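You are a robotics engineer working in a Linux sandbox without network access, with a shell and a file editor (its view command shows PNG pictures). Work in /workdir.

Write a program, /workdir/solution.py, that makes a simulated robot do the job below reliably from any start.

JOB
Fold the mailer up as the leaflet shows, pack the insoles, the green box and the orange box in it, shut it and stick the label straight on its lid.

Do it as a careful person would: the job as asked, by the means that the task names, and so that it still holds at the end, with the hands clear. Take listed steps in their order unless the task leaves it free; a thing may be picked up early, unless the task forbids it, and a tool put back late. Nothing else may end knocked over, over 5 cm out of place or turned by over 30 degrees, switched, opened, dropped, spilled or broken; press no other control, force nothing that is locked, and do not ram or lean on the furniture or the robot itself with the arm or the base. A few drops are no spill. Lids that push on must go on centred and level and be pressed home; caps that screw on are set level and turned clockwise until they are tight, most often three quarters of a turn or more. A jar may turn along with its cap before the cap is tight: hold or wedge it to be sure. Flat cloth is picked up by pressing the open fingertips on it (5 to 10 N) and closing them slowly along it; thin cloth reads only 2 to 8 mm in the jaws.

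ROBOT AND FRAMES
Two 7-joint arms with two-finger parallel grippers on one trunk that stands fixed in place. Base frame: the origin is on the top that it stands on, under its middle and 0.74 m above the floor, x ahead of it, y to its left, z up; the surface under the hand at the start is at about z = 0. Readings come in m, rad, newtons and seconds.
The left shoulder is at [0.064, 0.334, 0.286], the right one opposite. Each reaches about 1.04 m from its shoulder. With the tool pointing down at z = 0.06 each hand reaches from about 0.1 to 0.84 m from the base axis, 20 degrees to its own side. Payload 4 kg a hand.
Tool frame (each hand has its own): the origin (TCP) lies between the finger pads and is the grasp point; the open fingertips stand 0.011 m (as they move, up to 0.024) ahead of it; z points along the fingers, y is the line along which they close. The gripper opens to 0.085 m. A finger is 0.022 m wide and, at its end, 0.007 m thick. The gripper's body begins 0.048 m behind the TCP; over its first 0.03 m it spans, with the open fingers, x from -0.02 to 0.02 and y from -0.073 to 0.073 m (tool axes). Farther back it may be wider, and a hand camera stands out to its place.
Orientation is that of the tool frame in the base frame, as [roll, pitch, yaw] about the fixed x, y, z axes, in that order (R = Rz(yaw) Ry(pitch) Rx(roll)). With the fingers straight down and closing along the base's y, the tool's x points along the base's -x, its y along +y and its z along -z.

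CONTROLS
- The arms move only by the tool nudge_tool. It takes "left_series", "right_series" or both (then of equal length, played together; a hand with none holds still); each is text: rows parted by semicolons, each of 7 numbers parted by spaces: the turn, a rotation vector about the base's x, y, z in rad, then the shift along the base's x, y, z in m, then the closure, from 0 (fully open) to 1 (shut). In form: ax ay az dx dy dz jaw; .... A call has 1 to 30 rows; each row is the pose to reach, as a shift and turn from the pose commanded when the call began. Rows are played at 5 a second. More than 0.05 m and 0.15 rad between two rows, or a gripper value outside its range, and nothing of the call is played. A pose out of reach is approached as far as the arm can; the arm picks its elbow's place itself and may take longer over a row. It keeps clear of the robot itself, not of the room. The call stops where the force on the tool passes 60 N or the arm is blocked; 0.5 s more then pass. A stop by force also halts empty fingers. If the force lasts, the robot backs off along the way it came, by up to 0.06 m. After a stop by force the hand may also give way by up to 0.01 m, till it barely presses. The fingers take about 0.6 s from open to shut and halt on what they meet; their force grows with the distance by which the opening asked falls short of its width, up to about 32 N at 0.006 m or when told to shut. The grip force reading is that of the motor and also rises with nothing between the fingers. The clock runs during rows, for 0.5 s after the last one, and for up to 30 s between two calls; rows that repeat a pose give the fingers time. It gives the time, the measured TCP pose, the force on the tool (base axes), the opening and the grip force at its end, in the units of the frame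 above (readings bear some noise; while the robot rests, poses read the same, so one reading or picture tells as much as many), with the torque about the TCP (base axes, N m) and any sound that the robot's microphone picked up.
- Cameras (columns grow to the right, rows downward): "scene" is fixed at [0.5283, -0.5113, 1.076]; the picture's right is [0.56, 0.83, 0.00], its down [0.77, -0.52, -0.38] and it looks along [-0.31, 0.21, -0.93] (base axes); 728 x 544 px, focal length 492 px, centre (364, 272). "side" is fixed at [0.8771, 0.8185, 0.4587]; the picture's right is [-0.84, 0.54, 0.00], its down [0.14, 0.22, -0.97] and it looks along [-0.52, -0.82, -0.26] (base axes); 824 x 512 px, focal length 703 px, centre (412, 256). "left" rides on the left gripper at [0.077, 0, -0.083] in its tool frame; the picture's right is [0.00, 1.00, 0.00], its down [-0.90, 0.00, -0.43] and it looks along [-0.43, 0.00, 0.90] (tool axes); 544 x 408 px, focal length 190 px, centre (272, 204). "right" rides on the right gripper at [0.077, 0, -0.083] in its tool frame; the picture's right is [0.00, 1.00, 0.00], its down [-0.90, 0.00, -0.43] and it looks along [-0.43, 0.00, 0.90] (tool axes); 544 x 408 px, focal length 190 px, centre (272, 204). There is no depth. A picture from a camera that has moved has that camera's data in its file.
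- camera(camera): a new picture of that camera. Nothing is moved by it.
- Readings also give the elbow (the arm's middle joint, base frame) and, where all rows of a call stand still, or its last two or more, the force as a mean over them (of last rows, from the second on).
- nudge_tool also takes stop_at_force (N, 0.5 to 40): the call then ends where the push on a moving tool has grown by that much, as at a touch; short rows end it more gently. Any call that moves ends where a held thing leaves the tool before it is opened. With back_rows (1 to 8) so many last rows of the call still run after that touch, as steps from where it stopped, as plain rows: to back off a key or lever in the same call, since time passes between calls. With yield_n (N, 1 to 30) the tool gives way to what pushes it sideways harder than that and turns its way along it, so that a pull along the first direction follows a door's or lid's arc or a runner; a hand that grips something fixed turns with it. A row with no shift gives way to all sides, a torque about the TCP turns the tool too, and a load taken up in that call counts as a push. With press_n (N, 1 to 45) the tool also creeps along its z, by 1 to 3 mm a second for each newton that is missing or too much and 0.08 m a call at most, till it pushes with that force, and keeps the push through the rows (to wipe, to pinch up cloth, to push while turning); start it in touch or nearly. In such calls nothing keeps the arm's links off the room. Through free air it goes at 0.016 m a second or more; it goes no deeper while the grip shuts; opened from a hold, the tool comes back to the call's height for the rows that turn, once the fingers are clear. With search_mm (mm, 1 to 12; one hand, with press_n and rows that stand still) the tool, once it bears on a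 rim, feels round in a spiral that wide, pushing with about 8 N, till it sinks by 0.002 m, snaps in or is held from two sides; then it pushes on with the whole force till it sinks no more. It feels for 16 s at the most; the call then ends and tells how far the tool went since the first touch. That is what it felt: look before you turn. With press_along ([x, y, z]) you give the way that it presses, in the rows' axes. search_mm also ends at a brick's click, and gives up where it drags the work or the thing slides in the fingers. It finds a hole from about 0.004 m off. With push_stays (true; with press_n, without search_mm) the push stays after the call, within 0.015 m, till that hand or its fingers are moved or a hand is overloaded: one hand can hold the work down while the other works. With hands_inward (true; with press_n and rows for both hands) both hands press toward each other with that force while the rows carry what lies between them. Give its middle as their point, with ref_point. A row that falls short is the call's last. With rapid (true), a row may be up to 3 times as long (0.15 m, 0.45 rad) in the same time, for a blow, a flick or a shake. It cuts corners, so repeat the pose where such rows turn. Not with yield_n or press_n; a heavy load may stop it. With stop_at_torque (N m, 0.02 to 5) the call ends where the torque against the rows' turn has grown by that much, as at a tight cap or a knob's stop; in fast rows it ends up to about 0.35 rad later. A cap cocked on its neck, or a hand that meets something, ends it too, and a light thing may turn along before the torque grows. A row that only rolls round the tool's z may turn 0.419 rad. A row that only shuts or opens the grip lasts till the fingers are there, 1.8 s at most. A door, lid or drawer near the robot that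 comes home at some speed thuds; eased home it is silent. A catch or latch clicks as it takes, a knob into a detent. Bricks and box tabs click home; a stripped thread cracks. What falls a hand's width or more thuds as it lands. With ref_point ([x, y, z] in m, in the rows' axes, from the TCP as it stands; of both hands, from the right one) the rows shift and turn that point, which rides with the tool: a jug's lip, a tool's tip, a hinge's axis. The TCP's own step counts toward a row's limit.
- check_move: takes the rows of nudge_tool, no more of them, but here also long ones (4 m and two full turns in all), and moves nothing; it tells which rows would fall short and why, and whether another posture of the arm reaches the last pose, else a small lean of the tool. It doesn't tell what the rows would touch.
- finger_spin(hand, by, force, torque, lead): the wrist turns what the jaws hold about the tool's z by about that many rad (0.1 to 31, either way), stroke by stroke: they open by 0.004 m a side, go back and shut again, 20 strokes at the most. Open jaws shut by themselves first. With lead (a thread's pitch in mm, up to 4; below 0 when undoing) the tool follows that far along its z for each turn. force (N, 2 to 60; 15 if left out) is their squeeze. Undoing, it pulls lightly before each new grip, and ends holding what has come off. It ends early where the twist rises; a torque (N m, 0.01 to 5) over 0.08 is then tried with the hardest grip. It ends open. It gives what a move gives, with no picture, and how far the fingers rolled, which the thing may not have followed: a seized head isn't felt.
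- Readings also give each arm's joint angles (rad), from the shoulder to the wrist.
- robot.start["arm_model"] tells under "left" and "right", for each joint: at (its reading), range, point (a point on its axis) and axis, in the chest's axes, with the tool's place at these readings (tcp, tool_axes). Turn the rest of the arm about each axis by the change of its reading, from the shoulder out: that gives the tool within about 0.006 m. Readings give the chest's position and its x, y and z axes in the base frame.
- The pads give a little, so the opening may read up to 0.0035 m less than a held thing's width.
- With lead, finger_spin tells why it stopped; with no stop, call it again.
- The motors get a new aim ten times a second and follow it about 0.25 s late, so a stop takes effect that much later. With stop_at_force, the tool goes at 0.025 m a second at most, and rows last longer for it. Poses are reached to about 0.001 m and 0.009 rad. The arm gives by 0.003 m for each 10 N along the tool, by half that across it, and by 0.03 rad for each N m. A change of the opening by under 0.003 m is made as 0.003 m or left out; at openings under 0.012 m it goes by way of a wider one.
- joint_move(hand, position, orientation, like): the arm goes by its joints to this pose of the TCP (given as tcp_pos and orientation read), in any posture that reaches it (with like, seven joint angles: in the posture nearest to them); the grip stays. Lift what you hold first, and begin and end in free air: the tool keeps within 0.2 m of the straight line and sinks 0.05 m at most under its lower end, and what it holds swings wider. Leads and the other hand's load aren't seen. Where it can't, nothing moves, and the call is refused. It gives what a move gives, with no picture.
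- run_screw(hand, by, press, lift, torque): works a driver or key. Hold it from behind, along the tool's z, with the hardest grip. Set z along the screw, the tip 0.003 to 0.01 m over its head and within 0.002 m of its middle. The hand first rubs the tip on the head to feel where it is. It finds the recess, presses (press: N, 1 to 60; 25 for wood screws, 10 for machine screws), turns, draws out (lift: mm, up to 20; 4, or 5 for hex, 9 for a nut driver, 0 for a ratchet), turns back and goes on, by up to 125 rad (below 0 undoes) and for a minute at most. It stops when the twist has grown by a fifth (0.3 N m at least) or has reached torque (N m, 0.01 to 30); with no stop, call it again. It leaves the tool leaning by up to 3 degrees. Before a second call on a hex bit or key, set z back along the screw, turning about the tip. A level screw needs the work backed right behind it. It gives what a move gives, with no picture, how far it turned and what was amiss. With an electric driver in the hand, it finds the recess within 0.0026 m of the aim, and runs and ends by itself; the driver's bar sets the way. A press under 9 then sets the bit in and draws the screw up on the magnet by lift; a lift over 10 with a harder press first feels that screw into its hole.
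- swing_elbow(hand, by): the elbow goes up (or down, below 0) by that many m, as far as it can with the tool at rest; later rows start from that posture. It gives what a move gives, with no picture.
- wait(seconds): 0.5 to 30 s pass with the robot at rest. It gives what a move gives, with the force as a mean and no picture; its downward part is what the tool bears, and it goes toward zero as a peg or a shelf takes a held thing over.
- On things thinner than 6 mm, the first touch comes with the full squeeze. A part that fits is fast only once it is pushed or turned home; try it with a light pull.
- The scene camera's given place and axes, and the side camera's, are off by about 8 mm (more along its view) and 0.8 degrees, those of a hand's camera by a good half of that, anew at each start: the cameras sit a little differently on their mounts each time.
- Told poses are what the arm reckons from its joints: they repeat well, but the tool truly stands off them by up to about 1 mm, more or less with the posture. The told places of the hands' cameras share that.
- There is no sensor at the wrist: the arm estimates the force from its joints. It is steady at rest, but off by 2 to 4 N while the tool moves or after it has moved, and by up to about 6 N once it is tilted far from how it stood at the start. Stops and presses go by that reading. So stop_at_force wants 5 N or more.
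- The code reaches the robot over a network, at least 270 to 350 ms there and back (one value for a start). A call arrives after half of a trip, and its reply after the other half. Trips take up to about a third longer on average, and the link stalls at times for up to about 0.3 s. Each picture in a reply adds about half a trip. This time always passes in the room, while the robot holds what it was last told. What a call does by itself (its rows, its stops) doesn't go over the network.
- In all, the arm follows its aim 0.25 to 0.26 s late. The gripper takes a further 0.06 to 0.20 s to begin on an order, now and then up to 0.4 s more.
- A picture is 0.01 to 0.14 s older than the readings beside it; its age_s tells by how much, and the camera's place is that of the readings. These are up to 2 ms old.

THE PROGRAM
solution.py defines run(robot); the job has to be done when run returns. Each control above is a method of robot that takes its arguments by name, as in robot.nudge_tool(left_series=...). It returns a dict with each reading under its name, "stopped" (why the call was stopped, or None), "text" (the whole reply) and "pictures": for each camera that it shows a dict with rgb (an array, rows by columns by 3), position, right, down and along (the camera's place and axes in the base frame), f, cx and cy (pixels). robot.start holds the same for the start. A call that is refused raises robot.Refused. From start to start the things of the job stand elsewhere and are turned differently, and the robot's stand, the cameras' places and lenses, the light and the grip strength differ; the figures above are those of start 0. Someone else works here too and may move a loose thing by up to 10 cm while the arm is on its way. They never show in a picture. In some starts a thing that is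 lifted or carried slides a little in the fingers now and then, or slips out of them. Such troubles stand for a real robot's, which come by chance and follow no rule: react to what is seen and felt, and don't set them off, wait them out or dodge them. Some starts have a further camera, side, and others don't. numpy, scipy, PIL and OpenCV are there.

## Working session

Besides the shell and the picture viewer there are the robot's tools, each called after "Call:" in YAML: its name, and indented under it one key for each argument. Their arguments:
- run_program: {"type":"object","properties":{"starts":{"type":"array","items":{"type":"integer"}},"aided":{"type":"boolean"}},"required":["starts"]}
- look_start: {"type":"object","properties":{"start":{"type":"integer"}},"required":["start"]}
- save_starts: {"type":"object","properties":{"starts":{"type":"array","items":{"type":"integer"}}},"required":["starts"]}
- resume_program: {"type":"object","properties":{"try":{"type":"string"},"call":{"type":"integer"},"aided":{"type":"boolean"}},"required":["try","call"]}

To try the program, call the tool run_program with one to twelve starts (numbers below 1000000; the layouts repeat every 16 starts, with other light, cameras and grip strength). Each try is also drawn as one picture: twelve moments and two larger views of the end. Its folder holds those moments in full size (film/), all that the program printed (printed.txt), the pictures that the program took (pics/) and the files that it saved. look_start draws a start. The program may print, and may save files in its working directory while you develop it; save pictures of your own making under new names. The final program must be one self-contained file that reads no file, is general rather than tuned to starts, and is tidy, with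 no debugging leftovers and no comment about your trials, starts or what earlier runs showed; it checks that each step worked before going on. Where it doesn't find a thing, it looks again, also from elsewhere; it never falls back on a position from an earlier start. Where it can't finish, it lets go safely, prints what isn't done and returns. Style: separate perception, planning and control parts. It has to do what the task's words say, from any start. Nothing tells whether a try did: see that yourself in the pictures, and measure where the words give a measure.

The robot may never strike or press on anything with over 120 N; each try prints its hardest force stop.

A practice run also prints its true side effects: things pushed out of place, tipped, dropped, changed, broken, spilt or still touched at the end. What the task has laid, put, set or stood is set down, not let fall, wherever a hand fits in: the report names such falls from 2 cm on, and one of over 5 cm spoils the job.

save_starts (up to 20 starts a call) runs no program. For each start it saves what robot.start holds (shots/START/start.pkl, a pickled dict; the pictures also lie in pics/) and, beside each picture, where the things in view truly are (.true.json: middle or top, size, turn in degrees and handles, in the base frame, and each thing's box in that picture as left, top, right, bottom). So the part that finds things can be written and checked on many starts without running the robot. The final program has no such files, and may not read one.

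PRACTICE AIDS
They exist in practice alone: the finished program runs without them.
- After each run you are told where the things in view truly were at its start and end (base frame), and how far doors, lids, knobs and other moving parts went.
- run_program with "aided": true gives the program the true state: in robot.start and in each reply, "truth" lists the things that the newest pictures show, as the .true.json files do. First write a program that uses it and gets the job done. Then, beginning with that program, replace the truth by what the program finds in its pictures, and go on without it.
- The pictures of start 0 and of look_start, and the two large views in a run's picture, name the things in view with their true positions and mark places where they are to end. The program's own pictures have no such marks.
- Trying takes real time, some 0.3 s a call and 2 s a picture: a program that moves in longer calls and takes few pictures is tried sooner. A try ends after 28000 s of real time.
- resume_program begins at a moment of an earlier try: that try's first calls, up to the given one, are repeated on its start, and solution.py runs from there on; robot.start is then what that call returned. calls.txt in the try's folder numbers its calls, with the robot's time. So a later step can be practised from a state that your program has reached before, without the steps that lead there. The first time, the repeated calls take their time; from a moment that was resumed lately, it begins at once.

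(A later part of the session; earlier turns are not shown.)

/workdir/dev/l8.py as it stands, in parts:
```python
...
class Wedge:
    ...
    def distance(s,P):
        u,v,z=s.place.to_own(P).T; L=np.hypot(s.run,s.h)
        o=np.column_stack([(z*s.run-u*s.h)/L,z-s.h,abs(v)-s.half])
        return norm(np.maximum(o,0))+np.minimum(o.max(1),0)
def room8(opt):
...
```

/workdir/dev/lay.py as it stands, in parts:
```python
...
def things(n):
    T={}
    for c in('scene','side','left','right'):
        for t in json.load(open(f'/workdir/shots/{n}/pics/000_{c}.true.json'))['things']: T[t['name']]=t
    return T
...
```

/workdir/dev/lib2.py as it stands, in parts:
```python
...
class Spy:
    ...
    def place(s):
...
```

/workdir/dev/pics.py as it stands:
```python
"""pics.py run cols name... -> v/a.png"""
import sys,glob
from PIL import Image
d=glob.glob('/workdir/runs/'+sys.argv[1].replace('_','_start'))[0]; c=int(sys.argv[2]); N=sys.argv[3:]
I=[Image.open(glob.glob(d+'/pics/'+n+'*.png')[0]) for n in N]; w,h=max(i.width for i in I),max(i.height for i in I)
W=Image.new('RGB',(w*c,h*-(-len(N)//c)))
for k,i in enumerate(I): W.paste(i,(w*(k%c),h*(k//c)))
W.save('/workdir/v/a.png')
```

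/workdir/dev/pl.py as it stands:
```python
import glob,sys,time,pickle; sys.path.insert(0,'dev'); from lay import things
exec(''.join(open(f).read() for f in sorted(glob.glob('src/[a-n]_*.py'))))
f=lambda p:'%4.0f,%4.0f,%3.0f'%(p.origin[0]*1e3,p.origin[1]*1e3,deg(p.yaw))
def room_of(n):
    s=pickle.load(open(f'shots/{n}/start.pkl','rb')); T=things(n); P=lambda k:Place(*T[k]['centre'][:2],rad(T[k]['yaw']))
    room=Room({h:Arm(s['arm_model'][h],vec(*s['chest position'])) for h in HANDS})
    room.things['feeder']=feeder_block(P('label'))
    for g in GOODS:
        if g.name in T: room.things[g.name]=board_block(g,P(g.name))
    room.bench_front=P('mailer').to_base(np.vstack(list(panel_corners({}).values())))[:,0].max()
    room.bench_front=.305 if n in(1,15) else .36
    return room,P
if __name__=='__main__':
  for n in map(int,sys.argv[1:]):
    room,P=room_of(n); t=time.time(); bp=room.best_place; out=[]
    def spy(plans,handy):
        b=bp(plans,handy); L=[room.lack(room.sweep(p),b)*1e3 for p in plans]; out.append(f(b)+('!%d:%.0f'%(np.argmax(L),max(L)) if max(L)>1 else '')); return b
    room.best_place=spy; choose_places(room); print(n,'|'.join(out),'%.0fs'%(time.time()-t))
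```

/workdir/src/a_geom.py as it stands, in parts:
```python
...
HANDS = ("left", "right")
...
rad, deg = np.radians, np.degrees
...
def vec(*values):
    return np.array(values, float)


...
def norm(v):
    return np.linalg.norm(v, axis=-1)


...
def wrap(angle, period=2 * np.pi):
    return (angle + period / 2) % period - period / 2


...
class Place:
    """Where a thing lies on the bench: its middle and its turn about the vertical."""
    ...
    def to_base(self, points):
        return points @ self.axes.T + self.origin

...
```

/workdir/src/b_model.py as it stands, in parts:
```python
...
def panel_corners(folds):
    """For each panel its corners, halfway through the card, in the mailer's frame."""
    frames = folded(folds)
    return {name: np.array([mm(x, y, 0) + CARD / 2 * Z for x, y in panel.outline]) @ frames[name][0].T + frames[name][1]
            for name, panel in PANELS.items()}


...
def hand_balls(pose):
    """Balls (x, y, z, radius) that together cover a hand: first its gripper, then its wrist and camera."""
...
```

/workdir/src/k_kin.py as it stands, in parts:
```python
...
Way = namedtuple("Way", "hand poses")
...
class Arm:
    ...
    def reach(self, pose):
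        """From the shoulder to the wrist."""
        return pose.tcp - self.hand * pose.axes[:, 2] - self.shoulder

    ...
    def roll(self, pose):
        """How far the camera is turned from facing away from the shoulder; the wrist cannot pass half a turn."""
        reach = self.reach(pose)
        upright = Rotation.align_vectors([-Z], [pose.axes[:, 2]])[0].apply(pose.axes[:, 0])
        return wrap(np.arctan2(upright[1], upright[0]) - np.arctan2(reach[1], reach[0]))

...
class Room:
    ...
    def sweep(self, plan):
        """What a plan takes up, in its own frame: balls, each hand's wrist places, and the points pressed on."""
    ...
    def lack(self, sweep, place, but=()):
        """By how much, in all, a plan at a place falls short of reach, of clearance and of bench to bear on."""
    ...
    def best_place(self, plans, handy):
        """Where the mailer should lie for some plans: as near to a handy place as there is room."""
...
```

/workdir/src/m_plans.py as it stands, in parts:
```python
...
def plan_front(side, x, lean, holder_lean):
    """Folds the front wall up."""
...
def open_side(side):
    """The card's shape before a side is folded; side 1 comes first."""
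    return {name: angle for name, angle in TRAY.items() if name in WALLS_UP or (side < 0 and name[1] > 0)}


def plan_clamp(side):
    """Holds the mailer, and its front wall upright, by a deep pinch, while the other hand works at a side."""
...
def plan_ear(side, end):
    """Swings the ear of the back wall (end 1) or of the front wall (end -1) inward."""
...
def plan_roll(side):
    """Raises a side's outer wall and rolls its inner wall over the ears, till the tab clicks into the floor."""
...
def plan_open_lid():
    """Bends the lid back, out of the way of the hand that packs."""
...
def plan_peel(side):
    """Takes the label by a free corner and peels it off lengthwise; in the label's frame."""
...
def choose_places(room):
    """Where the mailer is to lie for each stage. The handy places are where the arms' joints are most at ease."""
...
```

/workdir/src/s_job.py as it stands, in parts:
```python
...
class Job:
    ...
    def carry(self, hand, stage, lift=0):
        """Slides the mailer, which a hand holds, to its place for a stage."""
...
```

Call:
run_program:
  starts: [720001,730003,740005,750011,760009,770015]
  aided: true

```text
start 720001: the program ran to its end; ended at 707 s after 291 calls; force stops 0; side effects: none; picture: runs/074_start720001/film.png
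truly, at the start (base frame, m): mailer middle [0.157, -0.172, 0.002], turned 106.0 degrees; insoles middle [0.182, -0.628, 0.017], turned -173.0 degrees; mailer inside top [0.153, -0.173, 0.003], turned 106.0 degrees; green box middle [0.173, -0.548, 0.017], turned -173.0 degrees; orange box middle [0.163, -0.463, 0.017], turned -173.0 degrees; label middle [0.107, 0.163, 0.075], turned 62.0 degrees; work t-shirt middle [-0.102, -0.782, 0.048], its own corners (two of the hem, then the upper outer ends) [[-0.111, -0.688, 0.008], [-0.083, -0.792, 0.006], [-0.231, -0.701, 0.016], [-0.043, -0.713, 0.005]], the middle of its top edge [-0.135, -0.892, 0.008], 12% lying open; laundry tub middle [-0.125, -0.79, 0.043], turned -180.0 degrees; goods board middle [0.173, -0.553, 0.005], turned -173.0 degrees; mailer front wall middle [0.233, -0.15, 0.002], turned to 0.0 degrees (shut 90.0, open 0.0)
truly, at the end (base frame, m): mailer middle [0.255, -0.146, 0.002], turned 98.0 degrees; insoles middle [0.257, -0.148, 0.011], turned -76.0 degrees; mailer inside top [0.251, -0.147, 0.003], turned 98.0 degrees; green box middle [0.255, -0.145, 0.027], turned -82.0 degrees; orange box middle [0.24, -0.15, 0.043], turned -82.0 degrees; label middle [0.257, -0.148, 0.062], turned 97.0 degrees; mailer left wall top middle [0.268, -0.235, 0.063], turned to 84.2 degrees (shut 90.0, open 0.0); mailer left outer wall middle [0.268, -0.239, 0.032], turned to 89.6 degrees (shut 90.0, open 0.0); mailer left lid wing middle [0.265, -0.227, 0.038], turned to 90.9 degrees (shut 90.0, open 0.0); mailer left inner wall middle [0.267, -0.232, 0.034], turned to 95.1 degrees (shut 90.0, open 0.0); mailer right front ear middle [0.269, -0.053, 0.031], turned to 89.5 degrees (shut 90.0, open 0.0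); mailer left front ear middle [0.295, -0.231, 0.031], turned to 89.7 degrees (shut 90.0, open 0.0); mailer right wall top middle [0.241, -0.057, 0.064], turned to 74.4 degrees (shut 90.0, open 0.0); mailer left back ear middle [0.241, -0.239, 0.03], turned to 90.0 degrees (shut 90.0, open 0.0); mailer right lid wing middle [0.241, -0.066, 0.038], turned to 91.5 degrees (shut 90.0, open 0.0); mailer right inner wall middle [0.242, -0.061, 0.035], turned to 104.7 degrees (shut 90.0, open 0.0)
truly, parts that move: mailer front wall turns from 90 (shut) to 0 (open) degrees: 0 at the start, 0 to 145.9 on the way, 89.2 at the end; mailer left inner wall turns from 90 (shut) to 0 (open) degrees: -0 at the start, -0 to 118.1 on the way, 95.1 at the end; mailer left wall top turns from 90 (shut) to 0 (open) degrees: -0 at the start, -1.1 to 98.7 on the way, 84.2 at the end; mailer left front ear turns from 90 (shut) to 0 (open) degrees: -0 at the start, -26.3 to 162 on the way, 89.7 at the end; mailer left outer wall turns from 90 (shut) to 0 (open) degrees: -0 at the start, -0.1 to 90.5 on the way, 89.6 at the end; mailer left back ear turns from 90 (shut) to 0 (open) degrees: 0 at the start, -33 to 163 on the way, 90 at the end; mailer right front ear turns from 90 (shut) to 0 (open) degrees: -0 at the start, -26.3 to 166.5 on the way, 89.5 at the end; mailer right outer wall turns from 90 (shut) to 0 (open) degrees: -0 at the start, -0 to 90.7 on the way, 89.8 at the end
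0:23   LOOK 27 bring:comes 0.45:62 0.45:64 err -0.7,1.7,-0.3
1:57   LOOK 96 fold_ears:roll.looks 0.46:40 0.39:33 0.45:40 err -0.0,-1.0,0.2
2:112 3:159 4:176 5:193 6:210 7:237 8:253 9:270   held -2.4,-3.6,-2.3  stuck -0.5,-1.1,-1.9
10:289 11:291 [291] t706 M(255,-146,98) F89 B91 L91 K88 Ef+90 Eb+90 O+90 T+74 I+105 W+92 Ef-90 Eb-90 O-90 T-84 I-95 W-91
minsup 0.45 maxerr [1.8 1.7 0.8]

start 730003: the program ran to its end; ended at 721 s after 308 calls; force stops 0; side effects: none; picture: runs/074_start730003/film.png
truly, at the start (base frame, m): mailer middle [0.228, -0.204, 0.002], turned 115.0 degrees; insoles middle [0.217, -0.56, 0.017], turned 1.0 degrees; mailer inside top [0.224, -0.206, 0.003], turned 115.0 degrees; green box middle [0.218, -0.641, 0.017], turned 1.0 degrees; orange box middle [0.22, -0.726, 0.017], turned 1.0 degrees; label middle [0.202, 0.146, 0.075], turned 61.0 degrees; mailer right front ear middle [0.252, -0.07, 0.002], turned to -0.0 degrees (shut 90.0, open 0.0); goods board middle [0.218, -0.636, 0.005], turned 1.0 degrees; mailer front wall middle [0.299, -0.171, 0.002], turned to 0.0 degrees (shut 90.0, open 0.0); work t-shirt middle [-0.052, -0.832, 0.048], its own corners (two of the hem, then the upper outer ends) [[-0.061, -0.738, 0.008], [-0.033, -0.842, 0.006], [-0.181, -0.751, 0.016], [0.007, -0.763, 0.005]], the middle of its top edge [-0.085, -0.942, 0.008], 12% lying open; mailer right outer wall middle [0.176, -0.091, 0.002], turned to -0.0 degrees (shut 90.0, open 0.0); mailer right wall top middle [0.162, -0.061, 0.002], turned to -0.0 degrees (shut 90.0, open 0.0); mailer right inner wall middle [0.148, -0.031, 0.002], turned to -0.0 degrees (shut 90.0, open 0.0); mailer left front ear middle [0.345, -0.273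, 0.002], turned to -0.0 degrees (shut 90.0, open 0.0); label feeder middle [0.159, 0.17, 0.038], turned 61.0 degrees; laundry tub middle [-0.075, -0.84, 0.043], turned -180.0 degrees
truly, at the end (base frame, m): mailer middle [0.252, -0.147, 0.002], turned 106.0 degrees; insoles middle [0.253, -0.146, 0.011], turned 110.0 degrees; mailer inside top [0.248, -0.148, 0.003], turned 106.0 degrees; green box middle [0.254, -0.145, 0.027], turned -74.0 degrees; orange box middle [0.255, -0.147, 0.043], turned 106.0 degrees; label middle [0.257, -0.148, 0.062], turned 104.0 degrees; mailer left wall top middle [0.277, -0.233, 0.063], turned to 81.3 degrees (shut 90.0, open 0.0); mailer left outer wall middle [0.277, -0.237, 0.032], turned to 89.6 degrees (shut 90.0, open 0.0); mailer left lid wing middle [0.273, -0.226, 0.038], turned to 90.5 degrees (shut 90.0, open 0.0); mailer left inner wall middle [0.275, -0.23, 0.034], turned to 98.0 degrees (shut 90.0, open 0.0); mailer left front ear middle [0.303, -0.226, 0.031], turned to 89.9 degrees (shut 90.0, open 0.0); mailer left back ear middle [0.25, -0.241, 0.03], turned to 90.0 degrees (shut 90.0, open 0.0); mailer right front ear middle [0.254, -0.052, 0.031], turned to 89.4 degrees (shut 90.0, open 0.0); mailer right wall top middle [0.227, -0.06, 0.063], turned to 81.1 degrees (shut 90.0, open 0.0); mailer right lid wing middle [0.228, -0.069, 0.038], turned to 91.0 degrees (shut 90.0, open 0.0); mailer right inner wall middle [0.228, -0.064, 0.034], turned to 98.1 degrees (shut 90.0, open 0.0)
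truly, parts that move: mailer right front ear turns from 90 (shut) to 0 (open) degrees: -0 at the start, -23.4 to 163.4 on the way, 89.4 at the end; mailer front wall turns from 90 (shut) to 0 (open) degrees: 0 at the start, 0 to 144.8 on the way, 89.2 at the end; mailer right outer wall turns from 90 (shut) to 0 (open) degrees: -0 at the start, -0 to 90.5 on the way, 89.6 at the end; mailer right wall top turns from 90 (shut) to 0 (open) degrees: -0 at the start, -0 to 98.7 on the way, 81.1 at the end; mailer right inner wall turns from 90 (shut) to 0 (open) degrees: -0 at the start, -0 to 104.7 on the way, 98.1 at the end; mailer left front ear turns from 90 (shut) to 0 (open) degrees: -0 at the start, -23.4 to 167 on the way, 89.9 at the end; mailer left inner wall turns from 90 (shut) to 0 (open) degrees: -0 at the start, -0 to 112.5 on the way, 98 at the end; mailer left wall top turns from 90 (shut) to 0 (open) degrees: -0 at the start, -1.1 to 98.8 on the way, 81.3 at the end
0:23 1:57   LOOK 60 lift_edge:worker_comes 0.43:25 0.43:26 err 0.4,-0.7,0.2
2:102 3:150 4:167   STOP 178 set_down row 12 (right hand): the held thing left the tool; the commanded pose is now th
  TXT 178 set_down heard: thud
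While trying to pack the green box: it is not between the fingers
5:210 6:227 7:254 8:270   LOOK 287 shut:looks 0.55:30 0.59:29 0.41:24 0.42:24 0.38:25 err 1.0,0.8,0.1 L84/91
9:287   LOOK 296 stick_label:other_looks 0.54:47 err -1.8,-2.7,-0.3
  held -1.5,-3.5,-1.8  stuck -1.5,-1.4,-1.9
10:306 11:308 [308] t721 M(252,-147,106) F89 B91 L91 K88 Ef+89 Eb+89 O+90 T+81 I+98 W+91 Ef-90 Eb-90 O-90 T-81 I-98 W-90
minsup 0.43 maxerr [1.8 2.7 1. ]

start 740005: the program ran to its end; ended at 678 s after 291 calls; force stops 0; side effects: none; picture: runs/074_start740005/film.png
truly, at the start (base frame, m): mailer middle [0.187, -0.134, 0.002], turned 55.0 degrees; insoles middle [0.249, -0.485, 0.017], turned -14.0 degrees; mailer inside top [0.183, -0.131, 0.003], turned 55.0 degrees; green box middle [0.23, -0.563, 0.017], turned -14.0 degrees; orange box middle [0.21, -0.645, 0.017], turned -14.0 degrees; label middle [0.2, 0.146, 0.075], turned 88.0 degrees; mailer right inner wall middle [0.297, 0.022, 0.002], turned to -0.0 degrees (shut 90.0, open 0.0); mailer right wall top middle [0.278, -0.005, 0.002], turned to -0.0 degrees (shut 90.0, open 0.0); mailer right front ear middle [0.315, -0.088, 0.002], turned to -0.0 degrees (shut 90.0, open 0.0); mailer right outer wall middle [0.259, -0.033, 0.002], turned to -0.0 degrees (shut 90.0, open 0.0); goods board middle [0.231, -0.558, 0.005], turned -14.0 degrees; mailer right back ear middle [0.188, 0.002, 0.002], turned to 0.0 degrees (shut 90.0, open 0.0); mailer front wall middle [0.251, -0.179, 0.002], turned to 0.0 degrees (shut 90.0, open 0.0); label feeder middle [0.15, 0.147, 0.038], turned 88.0 degrees; mailer right lid wing middle [0.119, 0.043, 0.002], turned to 0.0 degrees (shut 90.0, open 0.0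); mailer back wall middle [0.122, -0.087, 0.002], turned to -0.0 degrees (shut 90.0, open 0.0)
truly, at the end (base frame, m): mailer middle [0.251, -0.148, 0.002], turned 107.0 degrees; insoles middle [0.252, -0.146, 0.011], turned 111.0 degrees; mailer inside top [0.248, -0.149, 0.003], turned 107.0 degrees; green box middle [0.252, -0.148, 0.027], turned 107.0 degrees; orange box middle [0.252, -0.148, 0.043], turned 106.0 degrees; label middle [0.252, -0.148, 0.062], turned 105.0 degrees; mailer left wall top middle [0.277, -0.234, 0.063], turned to 83.5 degrees (shut 90.0, open 0.0); mailer left outer wall middle [0.278, -0.238, 0.032], turned to 89.6 degrees (shut 90.0, open 0.0); mailer left lid wing middle [0.273, -0.227, 0.038], turned to 90.1 degrees (shut 90.0, open 0.0); mailer left inner wall middle [0.276, -0.231, 0.034], turned to 95.8 degrees (shut 90.0, open 0.0); mailer left front ear middle [0.304, -0.226, 0.031], turned to 89.4 degrees (shut 90.0, open 0.0); mailer right front ear middle [0.252, -0.054, 0.031], turned to 89.4 degrees (shut 90.0, open 0.0); mailer right wall top middle [0.225, -0.062, 0.063], turned to 81.8 degrees (shut 90.0, open 0.0); mailer left back ear middle [0.251, -0.242, 0.03], turned to 89.4 degrees (shut 90.0, open 0.0); mailer right lid wing middle [0.226, -0.071, 0.038], turned to 91.6 degrees (shut 90.0, open 0.0); mailer right inner wall middle [0.227, -0.065, 0.034], turned to 97.5 degrees (shut 90.0, open 0.0)
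truly, parts that move: mailer right inner wall turns from 90 (shut) to 0 (open) degrees: -0 at the start, -0 to 111.1 on the way, 97.5 at the end; mailer right wall top turns from 90 (shut) to 0 (open) degrees: -0 at the start, -0 to 98.8 on the way, 81.8 at the end; mailer right front ear turns from 90 (shut) to 0 (open) degrees: -0 at the start, -25.3 to 164.6 on the way, 89.4 at the end; mailer right outer wall turns from 90 (shut) to 0 (open) degrees: -0 at the start, -0 to 90.5 on the way, 89.6 at the end; mailer right back ear turns from 90 (shut) to 0 (open) degrees: 0 at the start, -14.4 to 157.3 on the way, 89.4 at the end; mailer front wall turns from 90 (shut) to 0 (open) degrees: 0 at the start, 0 to 145.5 on the way, 89.2 at the end; mailer right lid wing turns from 90 (shut) to 0 (open) degrees: 0 at the start, 0 to 159.9 on the way, 91.6 at the end; mailer back wall turns from 90 (shut) to 0 (open) degrees: -0 at the start, -0 to 149.9 on the way, 91.2 at the end
0:31 1:65 2:110 3:159 4:176 5:193 6:210 7:237 8:253 9:270   held -0.9,0.6,-1.7  stuck 1.1,0.4,-2.1
10:289 11:291 [291] t677 M(251,-148,107) F89 B91 L91 K88 Ef+89 Eb+89 O+90 T+82 I+98 W+92 Ef-89 Eb-89 O-90 T-84 I-96 W-90
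minsup 0.49 maxerr [1.9 2.2 0.9]

start 750011: the program ran to its end; ended at 668 s after 286 calls; force stops 0; side effects: none; picture: runs/074_start750011/film.png
truly, at the start (base frame, m): mailer middle [0.221, -0.19, 0.002], turned 127.0 degrees; insoles middle [0.053, -0.553, 0.017], turned 78.0 degrees; mailer inside top [0.218, -0.193, 0.003], turned 127.0 degrees; green box middle [0.132, -0.57, 0.017], turned 78.0 degrees; orange box middle [0.215, -0.588, 0.017], turned 78.0 degrees; label middle [0.228, 0.147, 0.075], turned 83.0 degrees; mailer front wall middle [0.285, -0.143, 0.002], turned to 0.0 degrees (shut 90.0, open 0.0); mailer right front ear middle [0.217, -0.055, 0.002], turned to -0.0 degrees (shut 90.0, open 0.0); mailer left front ear middle [0.35, -0.233, 0.002], turned to -0.0 degrees (shut 90.0, open 0.0); mailer right outer wall middle [0.147, -0.091, 0.002], turned to -0.0 degrees (shut 90.0, open 0.0); label feeder middle [0.179, 0.153, 0.038], turned 83.0 degrees; work t-shirt middle [-0.052, -0.832, 0.048], its own corners (two of the hem, then the upper outer ends) [[-0.061, -0.738, 0.008], [-0.033, -0.842, 0.006], [-0.181, -0.751, 0.016], [0.007, -0.763, 0.005]], the middle of its top edge [-0.085, -0.942, 0.008], 12% lying open; goods board middle [0.127, -0.569, 0.005], turned 78.0 degrees; mailer right wall top middle [0.127, -0.063, 0.002], turned to -0.0 degrees (shut 90.0, open 0.0); mailer right inner wall middle [0.107, -0.037, 0.002], turned to -0.0 degrees (shut 90.0, open 0.0); mailer left outer wall middle [0.295, -0.29, 0.002], turned to -0.0 degrees (shut 90.0, open 0.0)
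truly, at the end (base frame, m): mailer middle [0.253, -0.145, 0.002], turned 106.0 degrees; insoles middle [0.256, -0.147, 0.011], turned -69.0 degrees; mailer inside top [0.25, -0.146, 0.003], turned 106.0 degrees; green box middle [0.253, -0.144, 0.027], turned -75.0 degrees; orange box middle [0.253, -0.145, 0.043], turned 105.0 degrees; label middle [0.254, -0.145, 0.062], turned 103.0 degrees; mailer left wall top middle [0.278, -0.232, 0.063], turned to 86.8 degrees (shut 90.0, open 0.0); mailer left outer wall middle [0.279, -0.235, 0.032], turned to 89.6 degrees (shut 90.0, open 0.0); mailer left lid wing middle [0.274, -0.225, 0.038], turned to 89.8 degrees (shut 90.0, open 0.0); mailer left inner wall middle [0.277, -0.229, 0.033], turned to 92.5 degrees (shut 90.0, open 0.0); mailer left front ear middle [0.305, -0.224, 0.031], turned to 89.8 degrees (shut 90.0, open 0.0); mailer right front ear middle [0.256, -0.051, 0.031], turned to 89.4 degrees (shut 90.0, open 0.0); mailer left back ear middle [0.252, -0.239, 0.03], turned to 90.0 degrees (shut 90.0, open 0.0); mailer right wall top middle [0.229, -0.058, 0.063], turned to 87.0 degrees (shut 90.0, open 0.0); mailer right lid wing middle [0.23, -0.067, 0.038], turned to 90.5 degrees (shut 90.0, open 0.0); mailer right outer wall middle [0.228, -0.055, 0.032], turned to 89.6 degrees (shut 90.0, open 0.0)
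truly, parts that move: mailer front wall turns from 90 (shut) to 0 (open) degrees: 0 at the start, 0 to 144.7 on the way, 89.2 at the end; mailer right front ear turns from 90 (shut) to 0 (open) degrees: -0 at the start, -23 to 162.1 on the way, 89.4 at the end; mailer left front ear turns from 90 (shut) to 0 (open) degrees: -0 at the start, -23 to 163.4 on the way, 89.8 at the end; mailer right outer wall turns from 90 (shut) to 0 (open) degrees: -0 at the start, -0 to 90.5 on the way, 89.6 at the end; mailer right wall top turns from 90 (shut) to 0 (open) degrees: -0 at the start, -0 to 98.7 on the way, 87 at the end; mailer right inner wall turns from 90 (shut) to 0 (open) degrees: -0 at the start, -0 to 114.5 on the way, 92.3 at the end; mailer left outer wall turns from 90 (shut) to 0 (open) degrees: -0 at the start, -0 to 90.5 on the way, 89.6 at the end; mailer left inner wall turns from 90 (shut) to 0 (open) degrees: -0 at the start, -0 to 115.1 on the way, 92.5 at the end
0:23 1:57 2:102 3:150 4:167 5:188 6:205 7:232 8:248 9:265   held -0.5,-2.1,-1.3  stuck 0.5,-0.6,-2.1
10:284 11:286 [286] t667 M(253,-145,106) F89 B91 L91 K88 Ef+89 Eb+89 O+90 T+87 I+92 W+90 Ef-90 Eb-90 O-90 T-87 I-92 W-90
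minsup 0.47 maxerr [2.  1.7 1.3]

start 760009: the program ran to its end; ended at 670 s after 281 calls; force stops 0; side effects: none; picture: runs/074_start760009/film.png
truly, at the start (base frame, m): mailer middle [0.208, -0.274, 0.002], turned 117.0 degrees; insoles middle [0.094, -0.622, 0.017], turned 92.0 degrees; mailer inside top [0.205, -0.276, 0.003], turned 117.0 degrees; green box middle [0.175, -0.62, 0.017], turned 92.0 degrees; orange box middle [0.26, -0.618, 0.017], turned 92.0 degrees; label middle [0.201, 0.096, 0.075], turned 104.0 degrees; work t-shirt middle [-0.052, -0.882, 0.048], its own corners (two of the hem, then the upper outer ends) [[-0.061, -0.788, 0.008], [-0.033, -0.892, 0.006], [-0.181, -0.801, 0.016], [0.007, -0.813, 0.005]], the middle of its top edge [-0.085, -0.992, 0.008], 12% lying open; laundry tub middle [-0.075, -0.89, 0.043], turned -180.0 degrees; mailer right front ear middle [0.227, -0.14, 0.002], turned to -0.0 degrees (shut 90.0, open 0.0); label feeder middle [0.153, 0.084, 0.038], turned 104.0 degrees; goods board middle [0.17, -0.62, 0.005], turned 92.0 degrees; mailer front wall middle [0.279, -0.238, 0.002], turned to 0.0 degrees (shut 90.0, open 0.0); mailer right wall top middle [0.136, -0.134, 0.002], turned to -0.0 degrees (shut 90.0, open 0.0); mailer right outer wall middle [0.151, -0.164, 0.002], turned to -0.0 degrees (shut 90.0, open 0.0); mailer right inner wall middle [0.121, -0.105, 0.002], turned to -0.0 degrees (shut 90.0, open 0.0); mailer left front ear middle [0.329, -0.338, 0.002], turned to -0.0 degrees (shut 90.0, open 0.0)
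truly, at the end (base frame, m): mailer middle [0.252, -0.148, 0.002], turned 107.0 degrees; insoles middle [0.253, -0.146, 0.011], turned -69.0 degrees; mailer inside top [0.248, -0.149, 0.003], turned 107.0 degrees; green box middle [0.254, -0.146, 0.027], turned -73.0 degrees; orange box middle [0.254, -0.147, 0.043], turned -73.0 degrees; label middle [0.254, -0.149, 0.062], turned 105.0 degrees; mailer left wall top middle [0.277, -0.234, 0.062], turned to 91.2 degrees (shut 90.0, open 0.0); mailer left outer wall middle [0.278, -0.237, 0.032], turned to 89.6 degrees (shut 90.0, open 0.0); mailer left lid wing middle [0.274, -0.227, 0.038], turned to 89.8 degrees (shut 90.0, open 0.0); mailer left inner wall middle [0.276, -0.231, 0.033], turned to 88.2 degrees (shut 90.0, open 0.0); mailer left front ear middle [0.304, -0.226, 0.031], turned to 89.8 degrees (shut 90.0, open 0.0); mailer right front ear middle [0.253, -0.053, 0.031], turned to 89.4 degrees (shut 90.0, open 0.0); mailer right wall top middle [0.226, -0.061, 0.063], turned to 89.9 degrees (shut 90.0, open 0.0); mailer left back ear middle [0.251, -0.242, 0.03], turned to 90.0 degrees (shut 90.0, open 0.0); mailer right lid wing middle [0.227, -0.07, 0.038], turned to 90.0 degrees (shut 90.0, open 0.0); mailer right outer wall middle [0.225, -0.058, 0.032], turned to 89.5 degrees (shut 90.0, open 0.0)
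truly, parts that move: mailer right front ear turns from 90 (shut) to 0 (open) degrees: -0 at the start, -20.3 to 161 on the way, 89.4 at the end; mailer front wall turns from 90 (shut) to 0 (open) degrees: 0 at the start, 0 to 143.8 on the way, 89.2 at the end; mailer right wall top turns from 90 (shut) to 0 (open) degrees: -0 at the start, -0 to 98.6 on the way, 89.9 at the end; mailer right outer wall turns from 90 (shut) to 0 (open) degrees: -0 at the start, -0 to 90.5 on the way, 89.5 at the end; mailer right inner wall turns from 90 (shut) to 0 (open) degrees: -0 at the start, -0 to 110.2 on the way, 89.4 at the end; mailer left front ear turns from 90 (shut) to 0 (open) degrees: -0 at the start, -20.3 to 163.4 on the way, 89.8 at the end; mailer left inner wall turns from 90 (shut) to 0 (open) degrees: -0 at the start, -0 to 110.6 on the way, 88.2 at the end; mailer left wall top turns from 90 (shut) to 0 (open) degrees: -0 at the start, -0.9 to 98.9 on the way, 91.2 at the end
0:22 1:56 2:101 3:149 4:166 5:183 6:200 7:227 8:243   LOOK 260 shut:looks 0.65:38 0.66:32 0.45:29 0.44:28 0.43:27 err 1.0,0.9,-0.7 K75/89
9:260   held -3.3,-3.1,-1.9  stuck -0.4,-0.7,-2.2
10:279 11:281 [281] t670 M(252,-148,107) F89 B91 L91 K88 Ef+89 Eb+89 O+90 T+90 I+89 W+90 Ef-90 Eb-90 O-90 T-91 I-88 W-90
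minsup 0.47 maxerr [1.5 2.4 0.7]

start 770015: the program ran to its end; ended at 756 s after 317 calls; force stops 0; side effects: none; picture: runs/074_start770015/film.png
truly, at the start (base frame, m): mailer middle [0.152, -0.175, 0.002], turned 79.0 degrees; insoles middle [-0.008, -0.566, 0.017], turned 87.0 degrees; mailer inside top [0.148, -0.174, 0.003], turned 79.0 degrees; green box middle [0.072, -0.571, 0.017], turned 87.0 degrees; orange box middle [0.157, -0.576, 0.017], turned 87.0 degrees; label middle [0.108, 0.165, 0.075], turned 115.0 degrees; mailer right front ear middle [0.25, -0.081, 0.002], turned to -0.0 degrees (shut 90.0, open 0.0); mailer left front ear middle [0.208, -0.299, 0.002], turned to -0.0 degrees (shut 90.0, open 0.0); mailer front wall middle [0.23, -0.19, 0.002], turned to 0.0 degrees (shut 90.0, open 0.0)
truly, at the end (base frame, m): mailer middle [0.255, -0.147, 0.002], turned 99.0 degrees; insoles middle [0.257, -0.149, 0.011], turned -76.0 degrees; mailer inside top [0.251, -0.147, 0.003], turned 99.0 degrees; green box middle [0.256, -0.146, 0.027], turned -81.0 degrees; orange box middle [0.255, -0.145, 0.043], turned -81.0 degrees; label middle [0.256, -0.146, 0.062], turned 97.0 degrees; mailer left wall top middle [0.27, -0.236, 0.063], turned to 88.1 degrees (shut 90.0, open 0.0); mailer left outer wall middle [0.27, -0.239, 0.032], turned to 89.5 degrees (shut 90.0, open 0.0); mailer left lid wing middle [0.267, -0.227, 0.038], turned to 91.2 degrees (shut 90.0, open 0.0); mailer left inner wall middle [0.269, -0.232, 0.033], turned to 91.2 degrees (shut 90.0, open 0.0); mailer right front ear middle [0.268, -0.053, 0.031], turned to 89.4 degrees (shut 90.0, open 0.0); mailer right wall top middle [0.241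, -0.057, 0.063], turned to 83.7 degrees (shut 90.0, open 0.0); mailer left front ear middle [0.297, -0.231, 0.031], turned to 89.5 degrees (shut 90.0, open 0.0); mailer left back ear middle [0.243, -0.24, 0.03], turned to 89.4 degrees (shut 90.0, open 0.0); mailer right lid wing middle [0.241, -0.067, 0.038], turned to 91.9 degrees (shut 90.0, open 0.0); mailer right inner wall middle [0.241, -0.061, 0.034], turned to 95.6 degrees (shut 90.0, open 0.0)
truly, parts that move: mailer right front ear turns from 90 (shut) to 0 (open) degrees: -0 at the start, -27.1 to 166.1 on the way, 89.4 at the end; mailer left front ear turns from 90 (shut) to 0 (open) degrees: -0 at the start, -27.1 to 164.8 on the way, 89.5 at the end; mailer front wall turns from 90 (shut) to 0 (open) degrees: 0 at the start, 0 to 146.1 on the way, 89.2 at the end; mailer left inner wall turns from 90 (shut) to 0 (open) degrees: -0 at the start, -0 to 113.5 on the way, 91.2 at the end; mailer left wall top turns from 90 (shut) to 0 (open) degrees: -0 at the start, -1.1 to 98.4 on the way, 88.1 at the end; mailer left outer wall turns from 90 (shut) to 0 (open) degrees: -0 at the start, -0 to 90.5 on the way, 89.5 at the end; mailer right inner wall turns from 90 (shut) to 0 (open) degrees: -0 at the start, -0 to 118.5 on the way, 95.6 at the end; mailer right wall top turns from 90 (shut) to 0 (open) degrees: -0 at the start, -0 to 98.6 on the way, 83.7 at the end
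0:23 1:57 2:112 3:159 4:176 5:193   STOP 204 set_down row 4 (right hand): the held thing left the tool; the commanded pose is now the
  TXT 204 set_down heard: thud
While trying to pack the orange box: it is not between the fingers
6:236 7:263 8:279 9:296   held -0.5,-1.2,-1.8  stuck 2.2,-0.8,-2.2
10:315 11:317 [317] t755 M(255,-147,99) F89 B91 L91 K88 Ef+89 Eb+89 O+90 T+84 I+96 W+92 Ef-90 Eb-89 O-90 T-88 I-91 W-91
minsup 0.53 maxerr [1.8 1.9 1.2]
```

```bash
cat /tmp/l8.txt
```

```text
{'name': 'mailer leaflet', 'centre': [0.482, 0.157, 0.133], 'size': [0.42, 0.193, 0.265], 'yaw': -100.0, 'tilt': 0, 'foot_top_z': [0.0, 0.265], 'box': [176, 147, 480, 357]}
A  262,-161, 82 0,0 |  472, 271, 17 8,13 |  357, 320, 20 0,24
A  260, 400, 50 0,0 |  300,-360,140 0,0 |  300, 320,110 0,0
A  220, 400,110 0,0,0,0 |  260, 400, 50 0,0,0,0 |  300, 280,110 0,0,0,0
A  180,-200,125 0,0,0 |  220, 440,110 0,0,0 |  260,-120, 95 0,0,0
A  340,-378,110 0,14,0,0,0 |  138,-122,128 2,0,15,0,0 |  300,-197, 92 5,13,7,12,0
A  140, -80, 20 0,0,0 |  220,-120, 50 0,0,0 |  220, 280, 65 0,0,0
A   60,-120, 20 0,0,0 |  220,-280,110 0,0,0 |  390, 433, 75 0,4,1
A  180, 320, 95 0,0,0 |  220, 400, 65 0,0,0 |  260,-280, 95 0,0,0
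A  220,-160,125 0,0,0 |  310, 194, 96 2,6,0 |  238,-244,137 0,0,0
B  300,-360,-150 0,0 |  300,-265,-105 1,5 |  277,-238,-179 12,13
B  260,-400,-120 0,0 |  340,-360,-90 0,0 |  340, 360,-135 0,0
B  340,-440,-60 0,0,0,0 |  420,-440,-105 0,0,0,0 |  420,-320,-90 0,0,0,0
B   60, 200,  0 0,0,0 |  260, 200,-120 0,0,0 |  340,-440,-105 0,0,0
B  370, 399,-117 0,0,0,0,0 |   41, 163,-15 0,0,0,0,0 |  292,-407,-115 6,0,13,18,0
B  220,-320,-15 0,0,0 |  220,  80,  0 0,0,0 |  300, 200,-75 0,0,0
B   60, 160,  0 0,0,0 |  300, 280,-75 0,0,0 |  380,-440,-75 0,0,0
B  420,-280,-60 0,0,0 |  500,-400,-90 0,0,0 |  540,-280,-120 0,0,0
B  420,-240,-45 0,0,0 |  484,-274,-76 0,0,0 |  256,  84,-21 0,3,1
C  404,-202,120 18,23 |  231, 180,102 29,26 |   58,-108,122 39,44
C   60, 120,170 0,0 |  220,-440, 50 0,0 |  220, 200, 50 0,0
C  340, 378, 65 0,11,0,0 |  304, 248, 79 0,13,6,10 |  189, 158, 66 5,0,18,13
C  180,-360, 80 0,0,0 |  260,-400,110 0,0,0 |  260,-320,155 0,0,0
C  220,-440, 80 0,0,0,0,0 |  260,-400,140 0,0,0,0,0 |  260,-320, 95 0,0,0,0,0
C  140, 120, 20 0,0,0 |  180, 200, 50 0,0,0 |  220, 280, 80 0,0,0
C  260,-400,110 0,0,0 |  300,-280, 95 0,0,0 |  380, 440, 65 0,0,0
C  140, 200, 50 0,0,0 |  180, 280, 80 0,0,0 |  420,-400,140 0,0,0
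C  180, 120,100 0,0,0 |  315,-240,140 0,0,0 |  218, 120,123 0,0,0
```

```bash
cd /workdir && cat > dev/l8b.py <<'EOF'
import sys; sys.path.insert(0,'dev')
from l8 import *
def why(room,plan,place):
    out=[]
    for nm,way in vars(plan).items():
        if isinstance(way,Way):
            worst={}
            for i,p in enumerate(place.carry(way.poses)):
                if not isinstance(p,Pose): continue
                b=hand_balls(p)
                for k,blk in [*enumerate(room.robot),*room.things.items()]:
                    d=blk.distance(b[:,:3])-b[:,3]
                    if d.min()<min(.010,worst.get(k,(1,))[0]): worst[k]=(d.min(),i,d.argmin())
                r=norm(room.arms[way.hand].reach(p))-.25
                if r<min(.004,worst.get('reach',(1,))[0]): worst['reach']=(r,i,0)
            out+=[f'{way.hand[0]}.{nm}[{i}] {k} b{j} {d*1e3:.0f}' for k,(d,i,j) in worst.items()]
    return out
if __name__=='__main__':
    room,P=room8('A'); bp=room.best_place
    def spy(plans,handy):
        b=bp(plans,handy); print(f(b),[round(room.lack(room.sweep(p),b)*1e3) for p in plans])
        for n,p in enumerate(plans):
            if w:=why(room,p,b): print('    ',n,w)
        return b
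    room.best_place=spy; choose_places(room)
EOF
python3 dev/l8b.py; python3 dev/pics.py 060_72 2 005 006 011 012
```

```text
 280,-160, 87 [0, 0]
 283,-164, 85 [0, 0]
 291,-288,111 [0, 0, 7, 29]
     2 ['l.bend[0] leaflet b15 5']
     3 ['l.comes[2] feeder b7 -10', 'l.comes[1] reach b0 -7', 'l.raise_wall[1] feeder b8 7']
 255,-120,103 [0, 0, 0]
 163,-165,121 [0, 0, 13, 1, 3]
     2 ['r.bend[0] leaflet b15 1', 'r.bend[6] reach b0 0', 'r.relax[1] reach b0 0']
     4 ['r.bend[3] 1 b0 9']
 255,-160,103 [0, 0, 1]
 255,-150,108 [0, 0, 0]
 239,-249, 88 [0, 0, 1]
 230,-151,113 [0, 0, 0]
```

View /workdir/v/a.png

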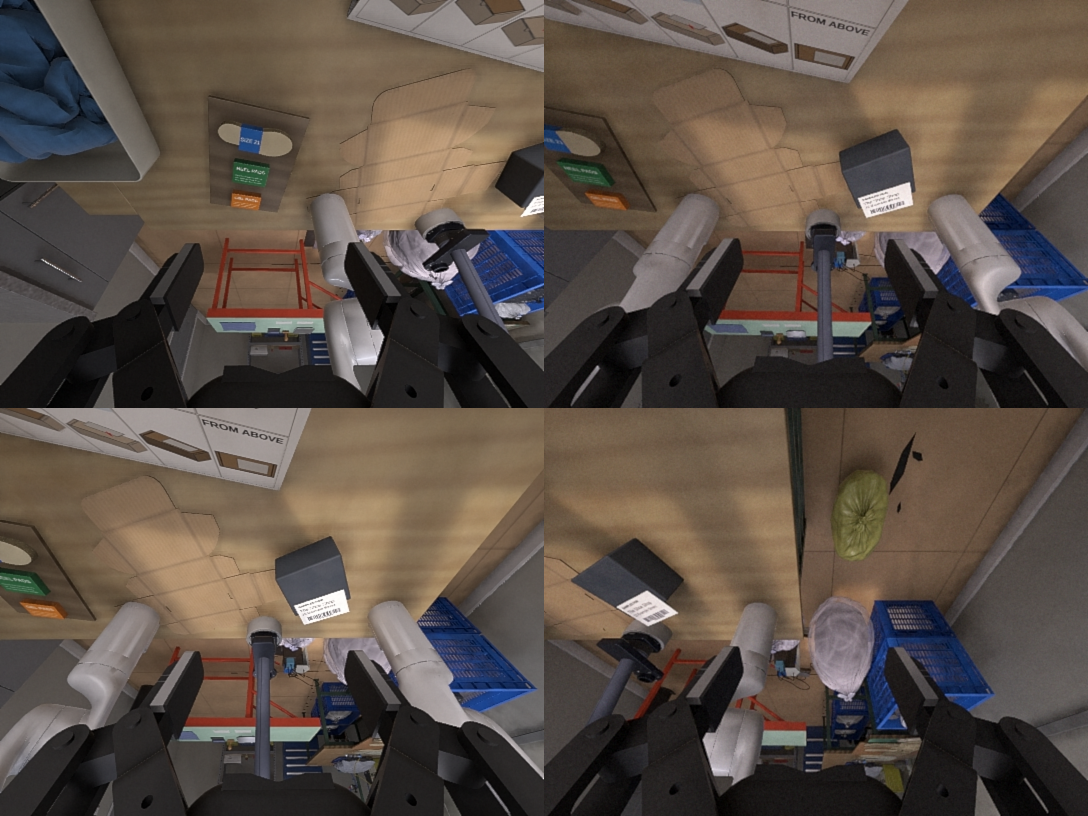

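```bash
cd /workdir && cat > dev/l8c.py <<'EOF'
import sys; sys.path.insert(0,'dev')
from l8b import *
room,P=room8('A'); m=P('mailer'); M=Place(m.origin[0],-m.origin[1],np.pi-m.yaw); l=P('label'); L=Place(l.origin[0],-l.origin[1],np.pi-l.yaw)
print(f(M),f(L))
def show(name,plans,handy):
    b=room.best_place(plans,handy); print(name,f(b),[round(room.lack(room.sweep(p),b)*1e3) for p in plans])
    for n,p in enumerate(plans):
        if w:=why(room,p,b): print('    ',n,w)
    return b
for side,h in((1,Place(.28,-.16,rad(90))),(-1,Place(.255,-.12,rad(103)))):
    b=show('roll',[plan_clamp(side),plan_ear(side,1),plan_roll(side)]+[plan_open_lid()]*(side<0),h)
    e=plan_ear(side,-1); print('   ear there',why(room,e,b)); e.shapes=[open_side(side)]
    show('ear',[plan_clamp(side),e],b)
def swapped(plan):
    return SimpleNamespace(**{k:Way(HANDS[v.hand=='left'],v.poses) if isinstance(v,Way) else v for k,v in vars(plan).items()})
for lean,hl,x,side in itertools.product((0,10,15,20),(0,-8),(22,45),(-1,1)):
    p=swapped(plan_front(side,x,lean,hl)); k=room.lack(room.sweep(p),M)
    if k<.015: print('front',lean,hl,x,side,round(k*1e3),why(room,p,M))
for s in(1,-1): p=plan_peel(s); print('peel',s,room.lack(room.sweep(p),L,['feeder']),[w for w in why(room,p,L) if 'feeder' not in w])
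G=Place(.28,-.16,rad(87))
C=panel_corners({'front':85}); rim=lambda c:np.linspace(c,np.roll(c,1,0),6,endpoint=False).reshape(-1,3)
allp=np.vstack([rim(c) for c in C.values()]); up=allp[allp[:,2]>.01]
def over(p,lift): return max([-(b.distance(p.to_base(allp)+lift*Z)).min() for b in room.things.values()]+[-(b.distance(p.to_base(up if lift<.005 else allp)+lift*Z)).min() for b in room.robot])
steps=.0125*np.arange(-12,13); spots=(M.origin+G.origin)[:2]/2+np.array(list(itertools.product(steps,repeat=2)))
for lift in(0,):
  for ang in(wrap(G.yaw-M.yaw)%(2*np.pi),wrap(G.yaw-M.yaw)%(2*np.pi)-2*np.pi):
    costs,routes=vec(0),[[M]]
    for layer in [[Place(*s,M.yaw+u*ang) for s in spots] for u in np.linspace(0,1,31)]+[[G]]:
        c=costs+norm(np.array([p.origin for p in layer])[:,None]-np.array([r[-1].origin for r in routes]))**2
        routes=[routes[k]+[p] for k,p in zip(c.argmin(1),layer)]; costs=c.min(1)+30*vec(*[max(0,over(p,lift)+.012) for p in layer])**2
    print(lift,round(deg(ang)),costs,' '.join(f(p).replace(' ','')+':%.0f'%(over(p,lift)*1e3) for p in routes[0]))
EOF
python3 dev/l8c.py; python3 -c "
import sys; sys.path.insert(0,'dev')
from lay import things
for k,t in things(8).items():
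    if 'mailer ' not in k: print(k,t.get('centre'),t.get('size'),t.get('yaw'))
print(things(0)['goods board'])"
```

```text
 103,-165,-105  152, 126,-115
roll  321,-280,103 [5, 6, 3]
     0 ['r.grip[7] leaflet b7 7', 'r.release[0] leaflet b7 9']
     1 ['l.bend[4] leaflet b15 8', 'l.relax[5] leaflet b15 6']
     2 ['l.comes[2] feeder b7 9']
   ear there ['l.comes[1] leaflet b15 -31', 'l.bend[0] leaflet b15 -49']
ear  301,-278,116 [1, 0]
roll  255,-120,103 [0, 0, 0, 0]
   ear there ['r.comes[1] leaflet b15 -18', 'r.bend[0] leaflet b15 -36']
ear  284,-183, 88 [0, 2]
     1 ['r.bend[0] leaflet b15 10']
peel 1 0.044958564394383504 ['l.ready[0] reach b0 -17', 'l.peel[7] reach b0 -39']
peel -1 0.13522860633719674 ['l.ready[0] reach b0 -59', 'l.comes[0] 0 b14 -62', 'l.comes[0] reach b0 -66', 'l.grip[2] 0 b10 -56', 'l.grip[2] reach b0 -92', 'l.peel[1] 0 b10 -36', 'l.peel[1] reach b0 -107']
0 192 [0.02758631] 103,-165,-105:-0 79,-188,-105:-15 66,-200,-99:-17 54,-200,-92:-15 41,-213,-86:-16 41,-213,-79:-3 116,-175,-73:-0 116,-188,-67:-4 104,-188,-60:-9 104,-200,-54:-12 116,-213,-47:-18 116,-225,-41:-14 104,-225,-35:-11 104,-225,-28:-13 104,-225,-22:-14 104,-225,-15:-13 104,-225,-9:-10 92,-213,-3:-11 92,-213,4:-15 92,-200,10:-13 92,-200,17:-15 92,-188,23:-19 92,-175,29:-20 104,-162,36:-11 129,-150,42:-5 154,-150,49:-10 166,-162,55:-16 192,-175,61:-19 216,-175,68:-12 229,-175,74:-10 254,-175,81:-10 279,-175,87:-11 280,-160,87:-6
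0 -168 [0.00720205] 103,-165,-105:-0 92,-175,-105:-14 92,-175,-111:-16 92,-175,-116:-16 92,-175,-122:-15 92,-175,-127:-14 92,-175,-133:-16 92,-175,-139:-16 104,-162,-144:-21 104,-162,-150:-17 104,-162,-155:-16 104,-162,-161:-17 104,-162,-167:-21 104,-162,-172:-19 104,-162,-178:-16 116,-162,177:-14 129,-162,171:-14 142,-162,165:-16 154,-162,160:-14 166,-175,154:-12 179,-175,149:-10 192,-188,143:-11 204,-188,137:-13 216,-200,132:-16 229,-200,126:-21 254,-200,121:-15 266,-200,115:-12 292,-200,109:-14 304,-200,104:-15 316,-188,98:-10 304,-175,93:-11 279,-175,87:-11 280,-160,87:-6
mailer [0.103, 0.165, 0.002] [0.186, 0.098, 0.003] -75.0
insoles [0.259, 0.509, 0.017] [0.139, 0.05, 0.016] -102.0
green box [0.18, 0.526, 0.017] [0.075, 0.054, 0.016] -102.0
orange box [0.097, 0.544, 0.017] [0.07, 0.046, 0.016] -102.0
label [0.152, -0.126, 0.075] [0.1, 0.066, 0.0] -65.0
label feeder [0.197, -0.105, 0.038] [0.12, 0.118, 0.075] -65.0
work t-shirt [0.353, 0.832, 0.048] None None
{'name': 'goods board', 'centre': [0.086, -0.572, 0.005], 'size': [0.18, 0.26, 0.009], 'yaw': -103.0, 'tilt': 0, 'foot_top_z': [0.0, 0.009], 'box': [332, 70, 502, 235]}
```

```bash
cd /workdir && cat > dev/l8d.py <<'EOF'
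import sys; sys.path.insert(0,'dev')
from l8b import *
room,P=room8('A'); m=P('mailer'); M=Place(m.origin[0],-m.origin[1],np.pi-m.yaw)
def swapped(plan):
    return SimpleNamespace(**{k:Way(HANDS[v.hand=='left'],v.poses) if isinstance(v,Way) else v for k,v in vars(plan).items()})
def trunk(p):
    o=[]
    for arm,pts in room.sweep(p)[1].items():
        reach=M.to_base(pts)-arm.shoulder; share=np.clip(-(reach[:,:2]@arm.shoulder[:2])/norm(reach[:,:2])**2,0,1); o.append(round(1e3*norm(arm.shoulder[:2]+share[:,None]*reach[:,:2]).min()))
    return o
R=[]
for lean,hl,x,side in itertools.product((0,10,15,20),(0,-8),(0,22,45),(-1,1)):
    p=swapped(plan_front(side,x,lean,hl)); R.append((room.lack(room.sweep(p),M),lean,hl,x,side,p))
for side in(1,-1):
  for k,*a,p in sorted([r for r in R if r[4]==side],key=lambda r:r[0])[:4]: print(a,round(k*1e3),why(room,p,M),trunk(p))
EOF
python3 dev/l8d.py
```

```text
[10, 0, 22, 1] 17 ['r.lift[3] 3 b3 1', 'r.bend[12] reach b0 -7'] [183, 111]
[10, -8, 22, 1] 17 ['r.lift[3] 3 b3 1', 'r.bend[12] reach b0 -7'] [195, 111]
[15, 0, 22, 1] 18 ['r.lift[3] 3 b3 -1', 'r.bend[12] reach b0 -7'] [183, 115]
[15, -8, 22, 1] 18 ['r.lift[3] 3 b3 -1', 'r.bend[12] reach b0 -7'] [195, 115]
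[20, -8, 45, -1] 195 ['r.holder_comes[0] 1 b16 -59', 'r.holder_comes[1] reach b0 -167', 'r.hold[0] 1 b16 -59', 'r.hold[0] reach b0 -172'] [47, 335]
[20, -8, 22, -1] 197 ['r.holder_comes[0] 1 b16 -36', 'r.holder_comes[1] reach b0 -175', 'r.hold[0] 1 b16 -36', 'r.hold[0] reach b0 -181', 'l.bend[2] 3 b3 -6', 'l.relax[2] 3 b3 4', 'l.relax[4] 2 b3 -2'] [48, 335]
[15, -8, 45, -1] 199 ['r.holder_comes[0] 1 b16 -59', 'r.holder_comes[1] reach b0 -167', 'r.hold[0] 1 b16 -59', 'r.hold[0] reach b0 -172'] [29, 335]
[20, -8, 0, -1] 200 ['r.holder_comes[1] 1 b12 -25', 'r.holder_comes[1] reach b0 -176', 'r.hold[0] 1 b12 -25', 'r.hold[0] reach b0 -183', 'l.bend[6] 2 b3 -10', 'l.bend[2] 3 b3 -26', 'l.relax[2] 2 b3 -8', 'l.relax[2] 3 b3 -12'] [49, 335]
```

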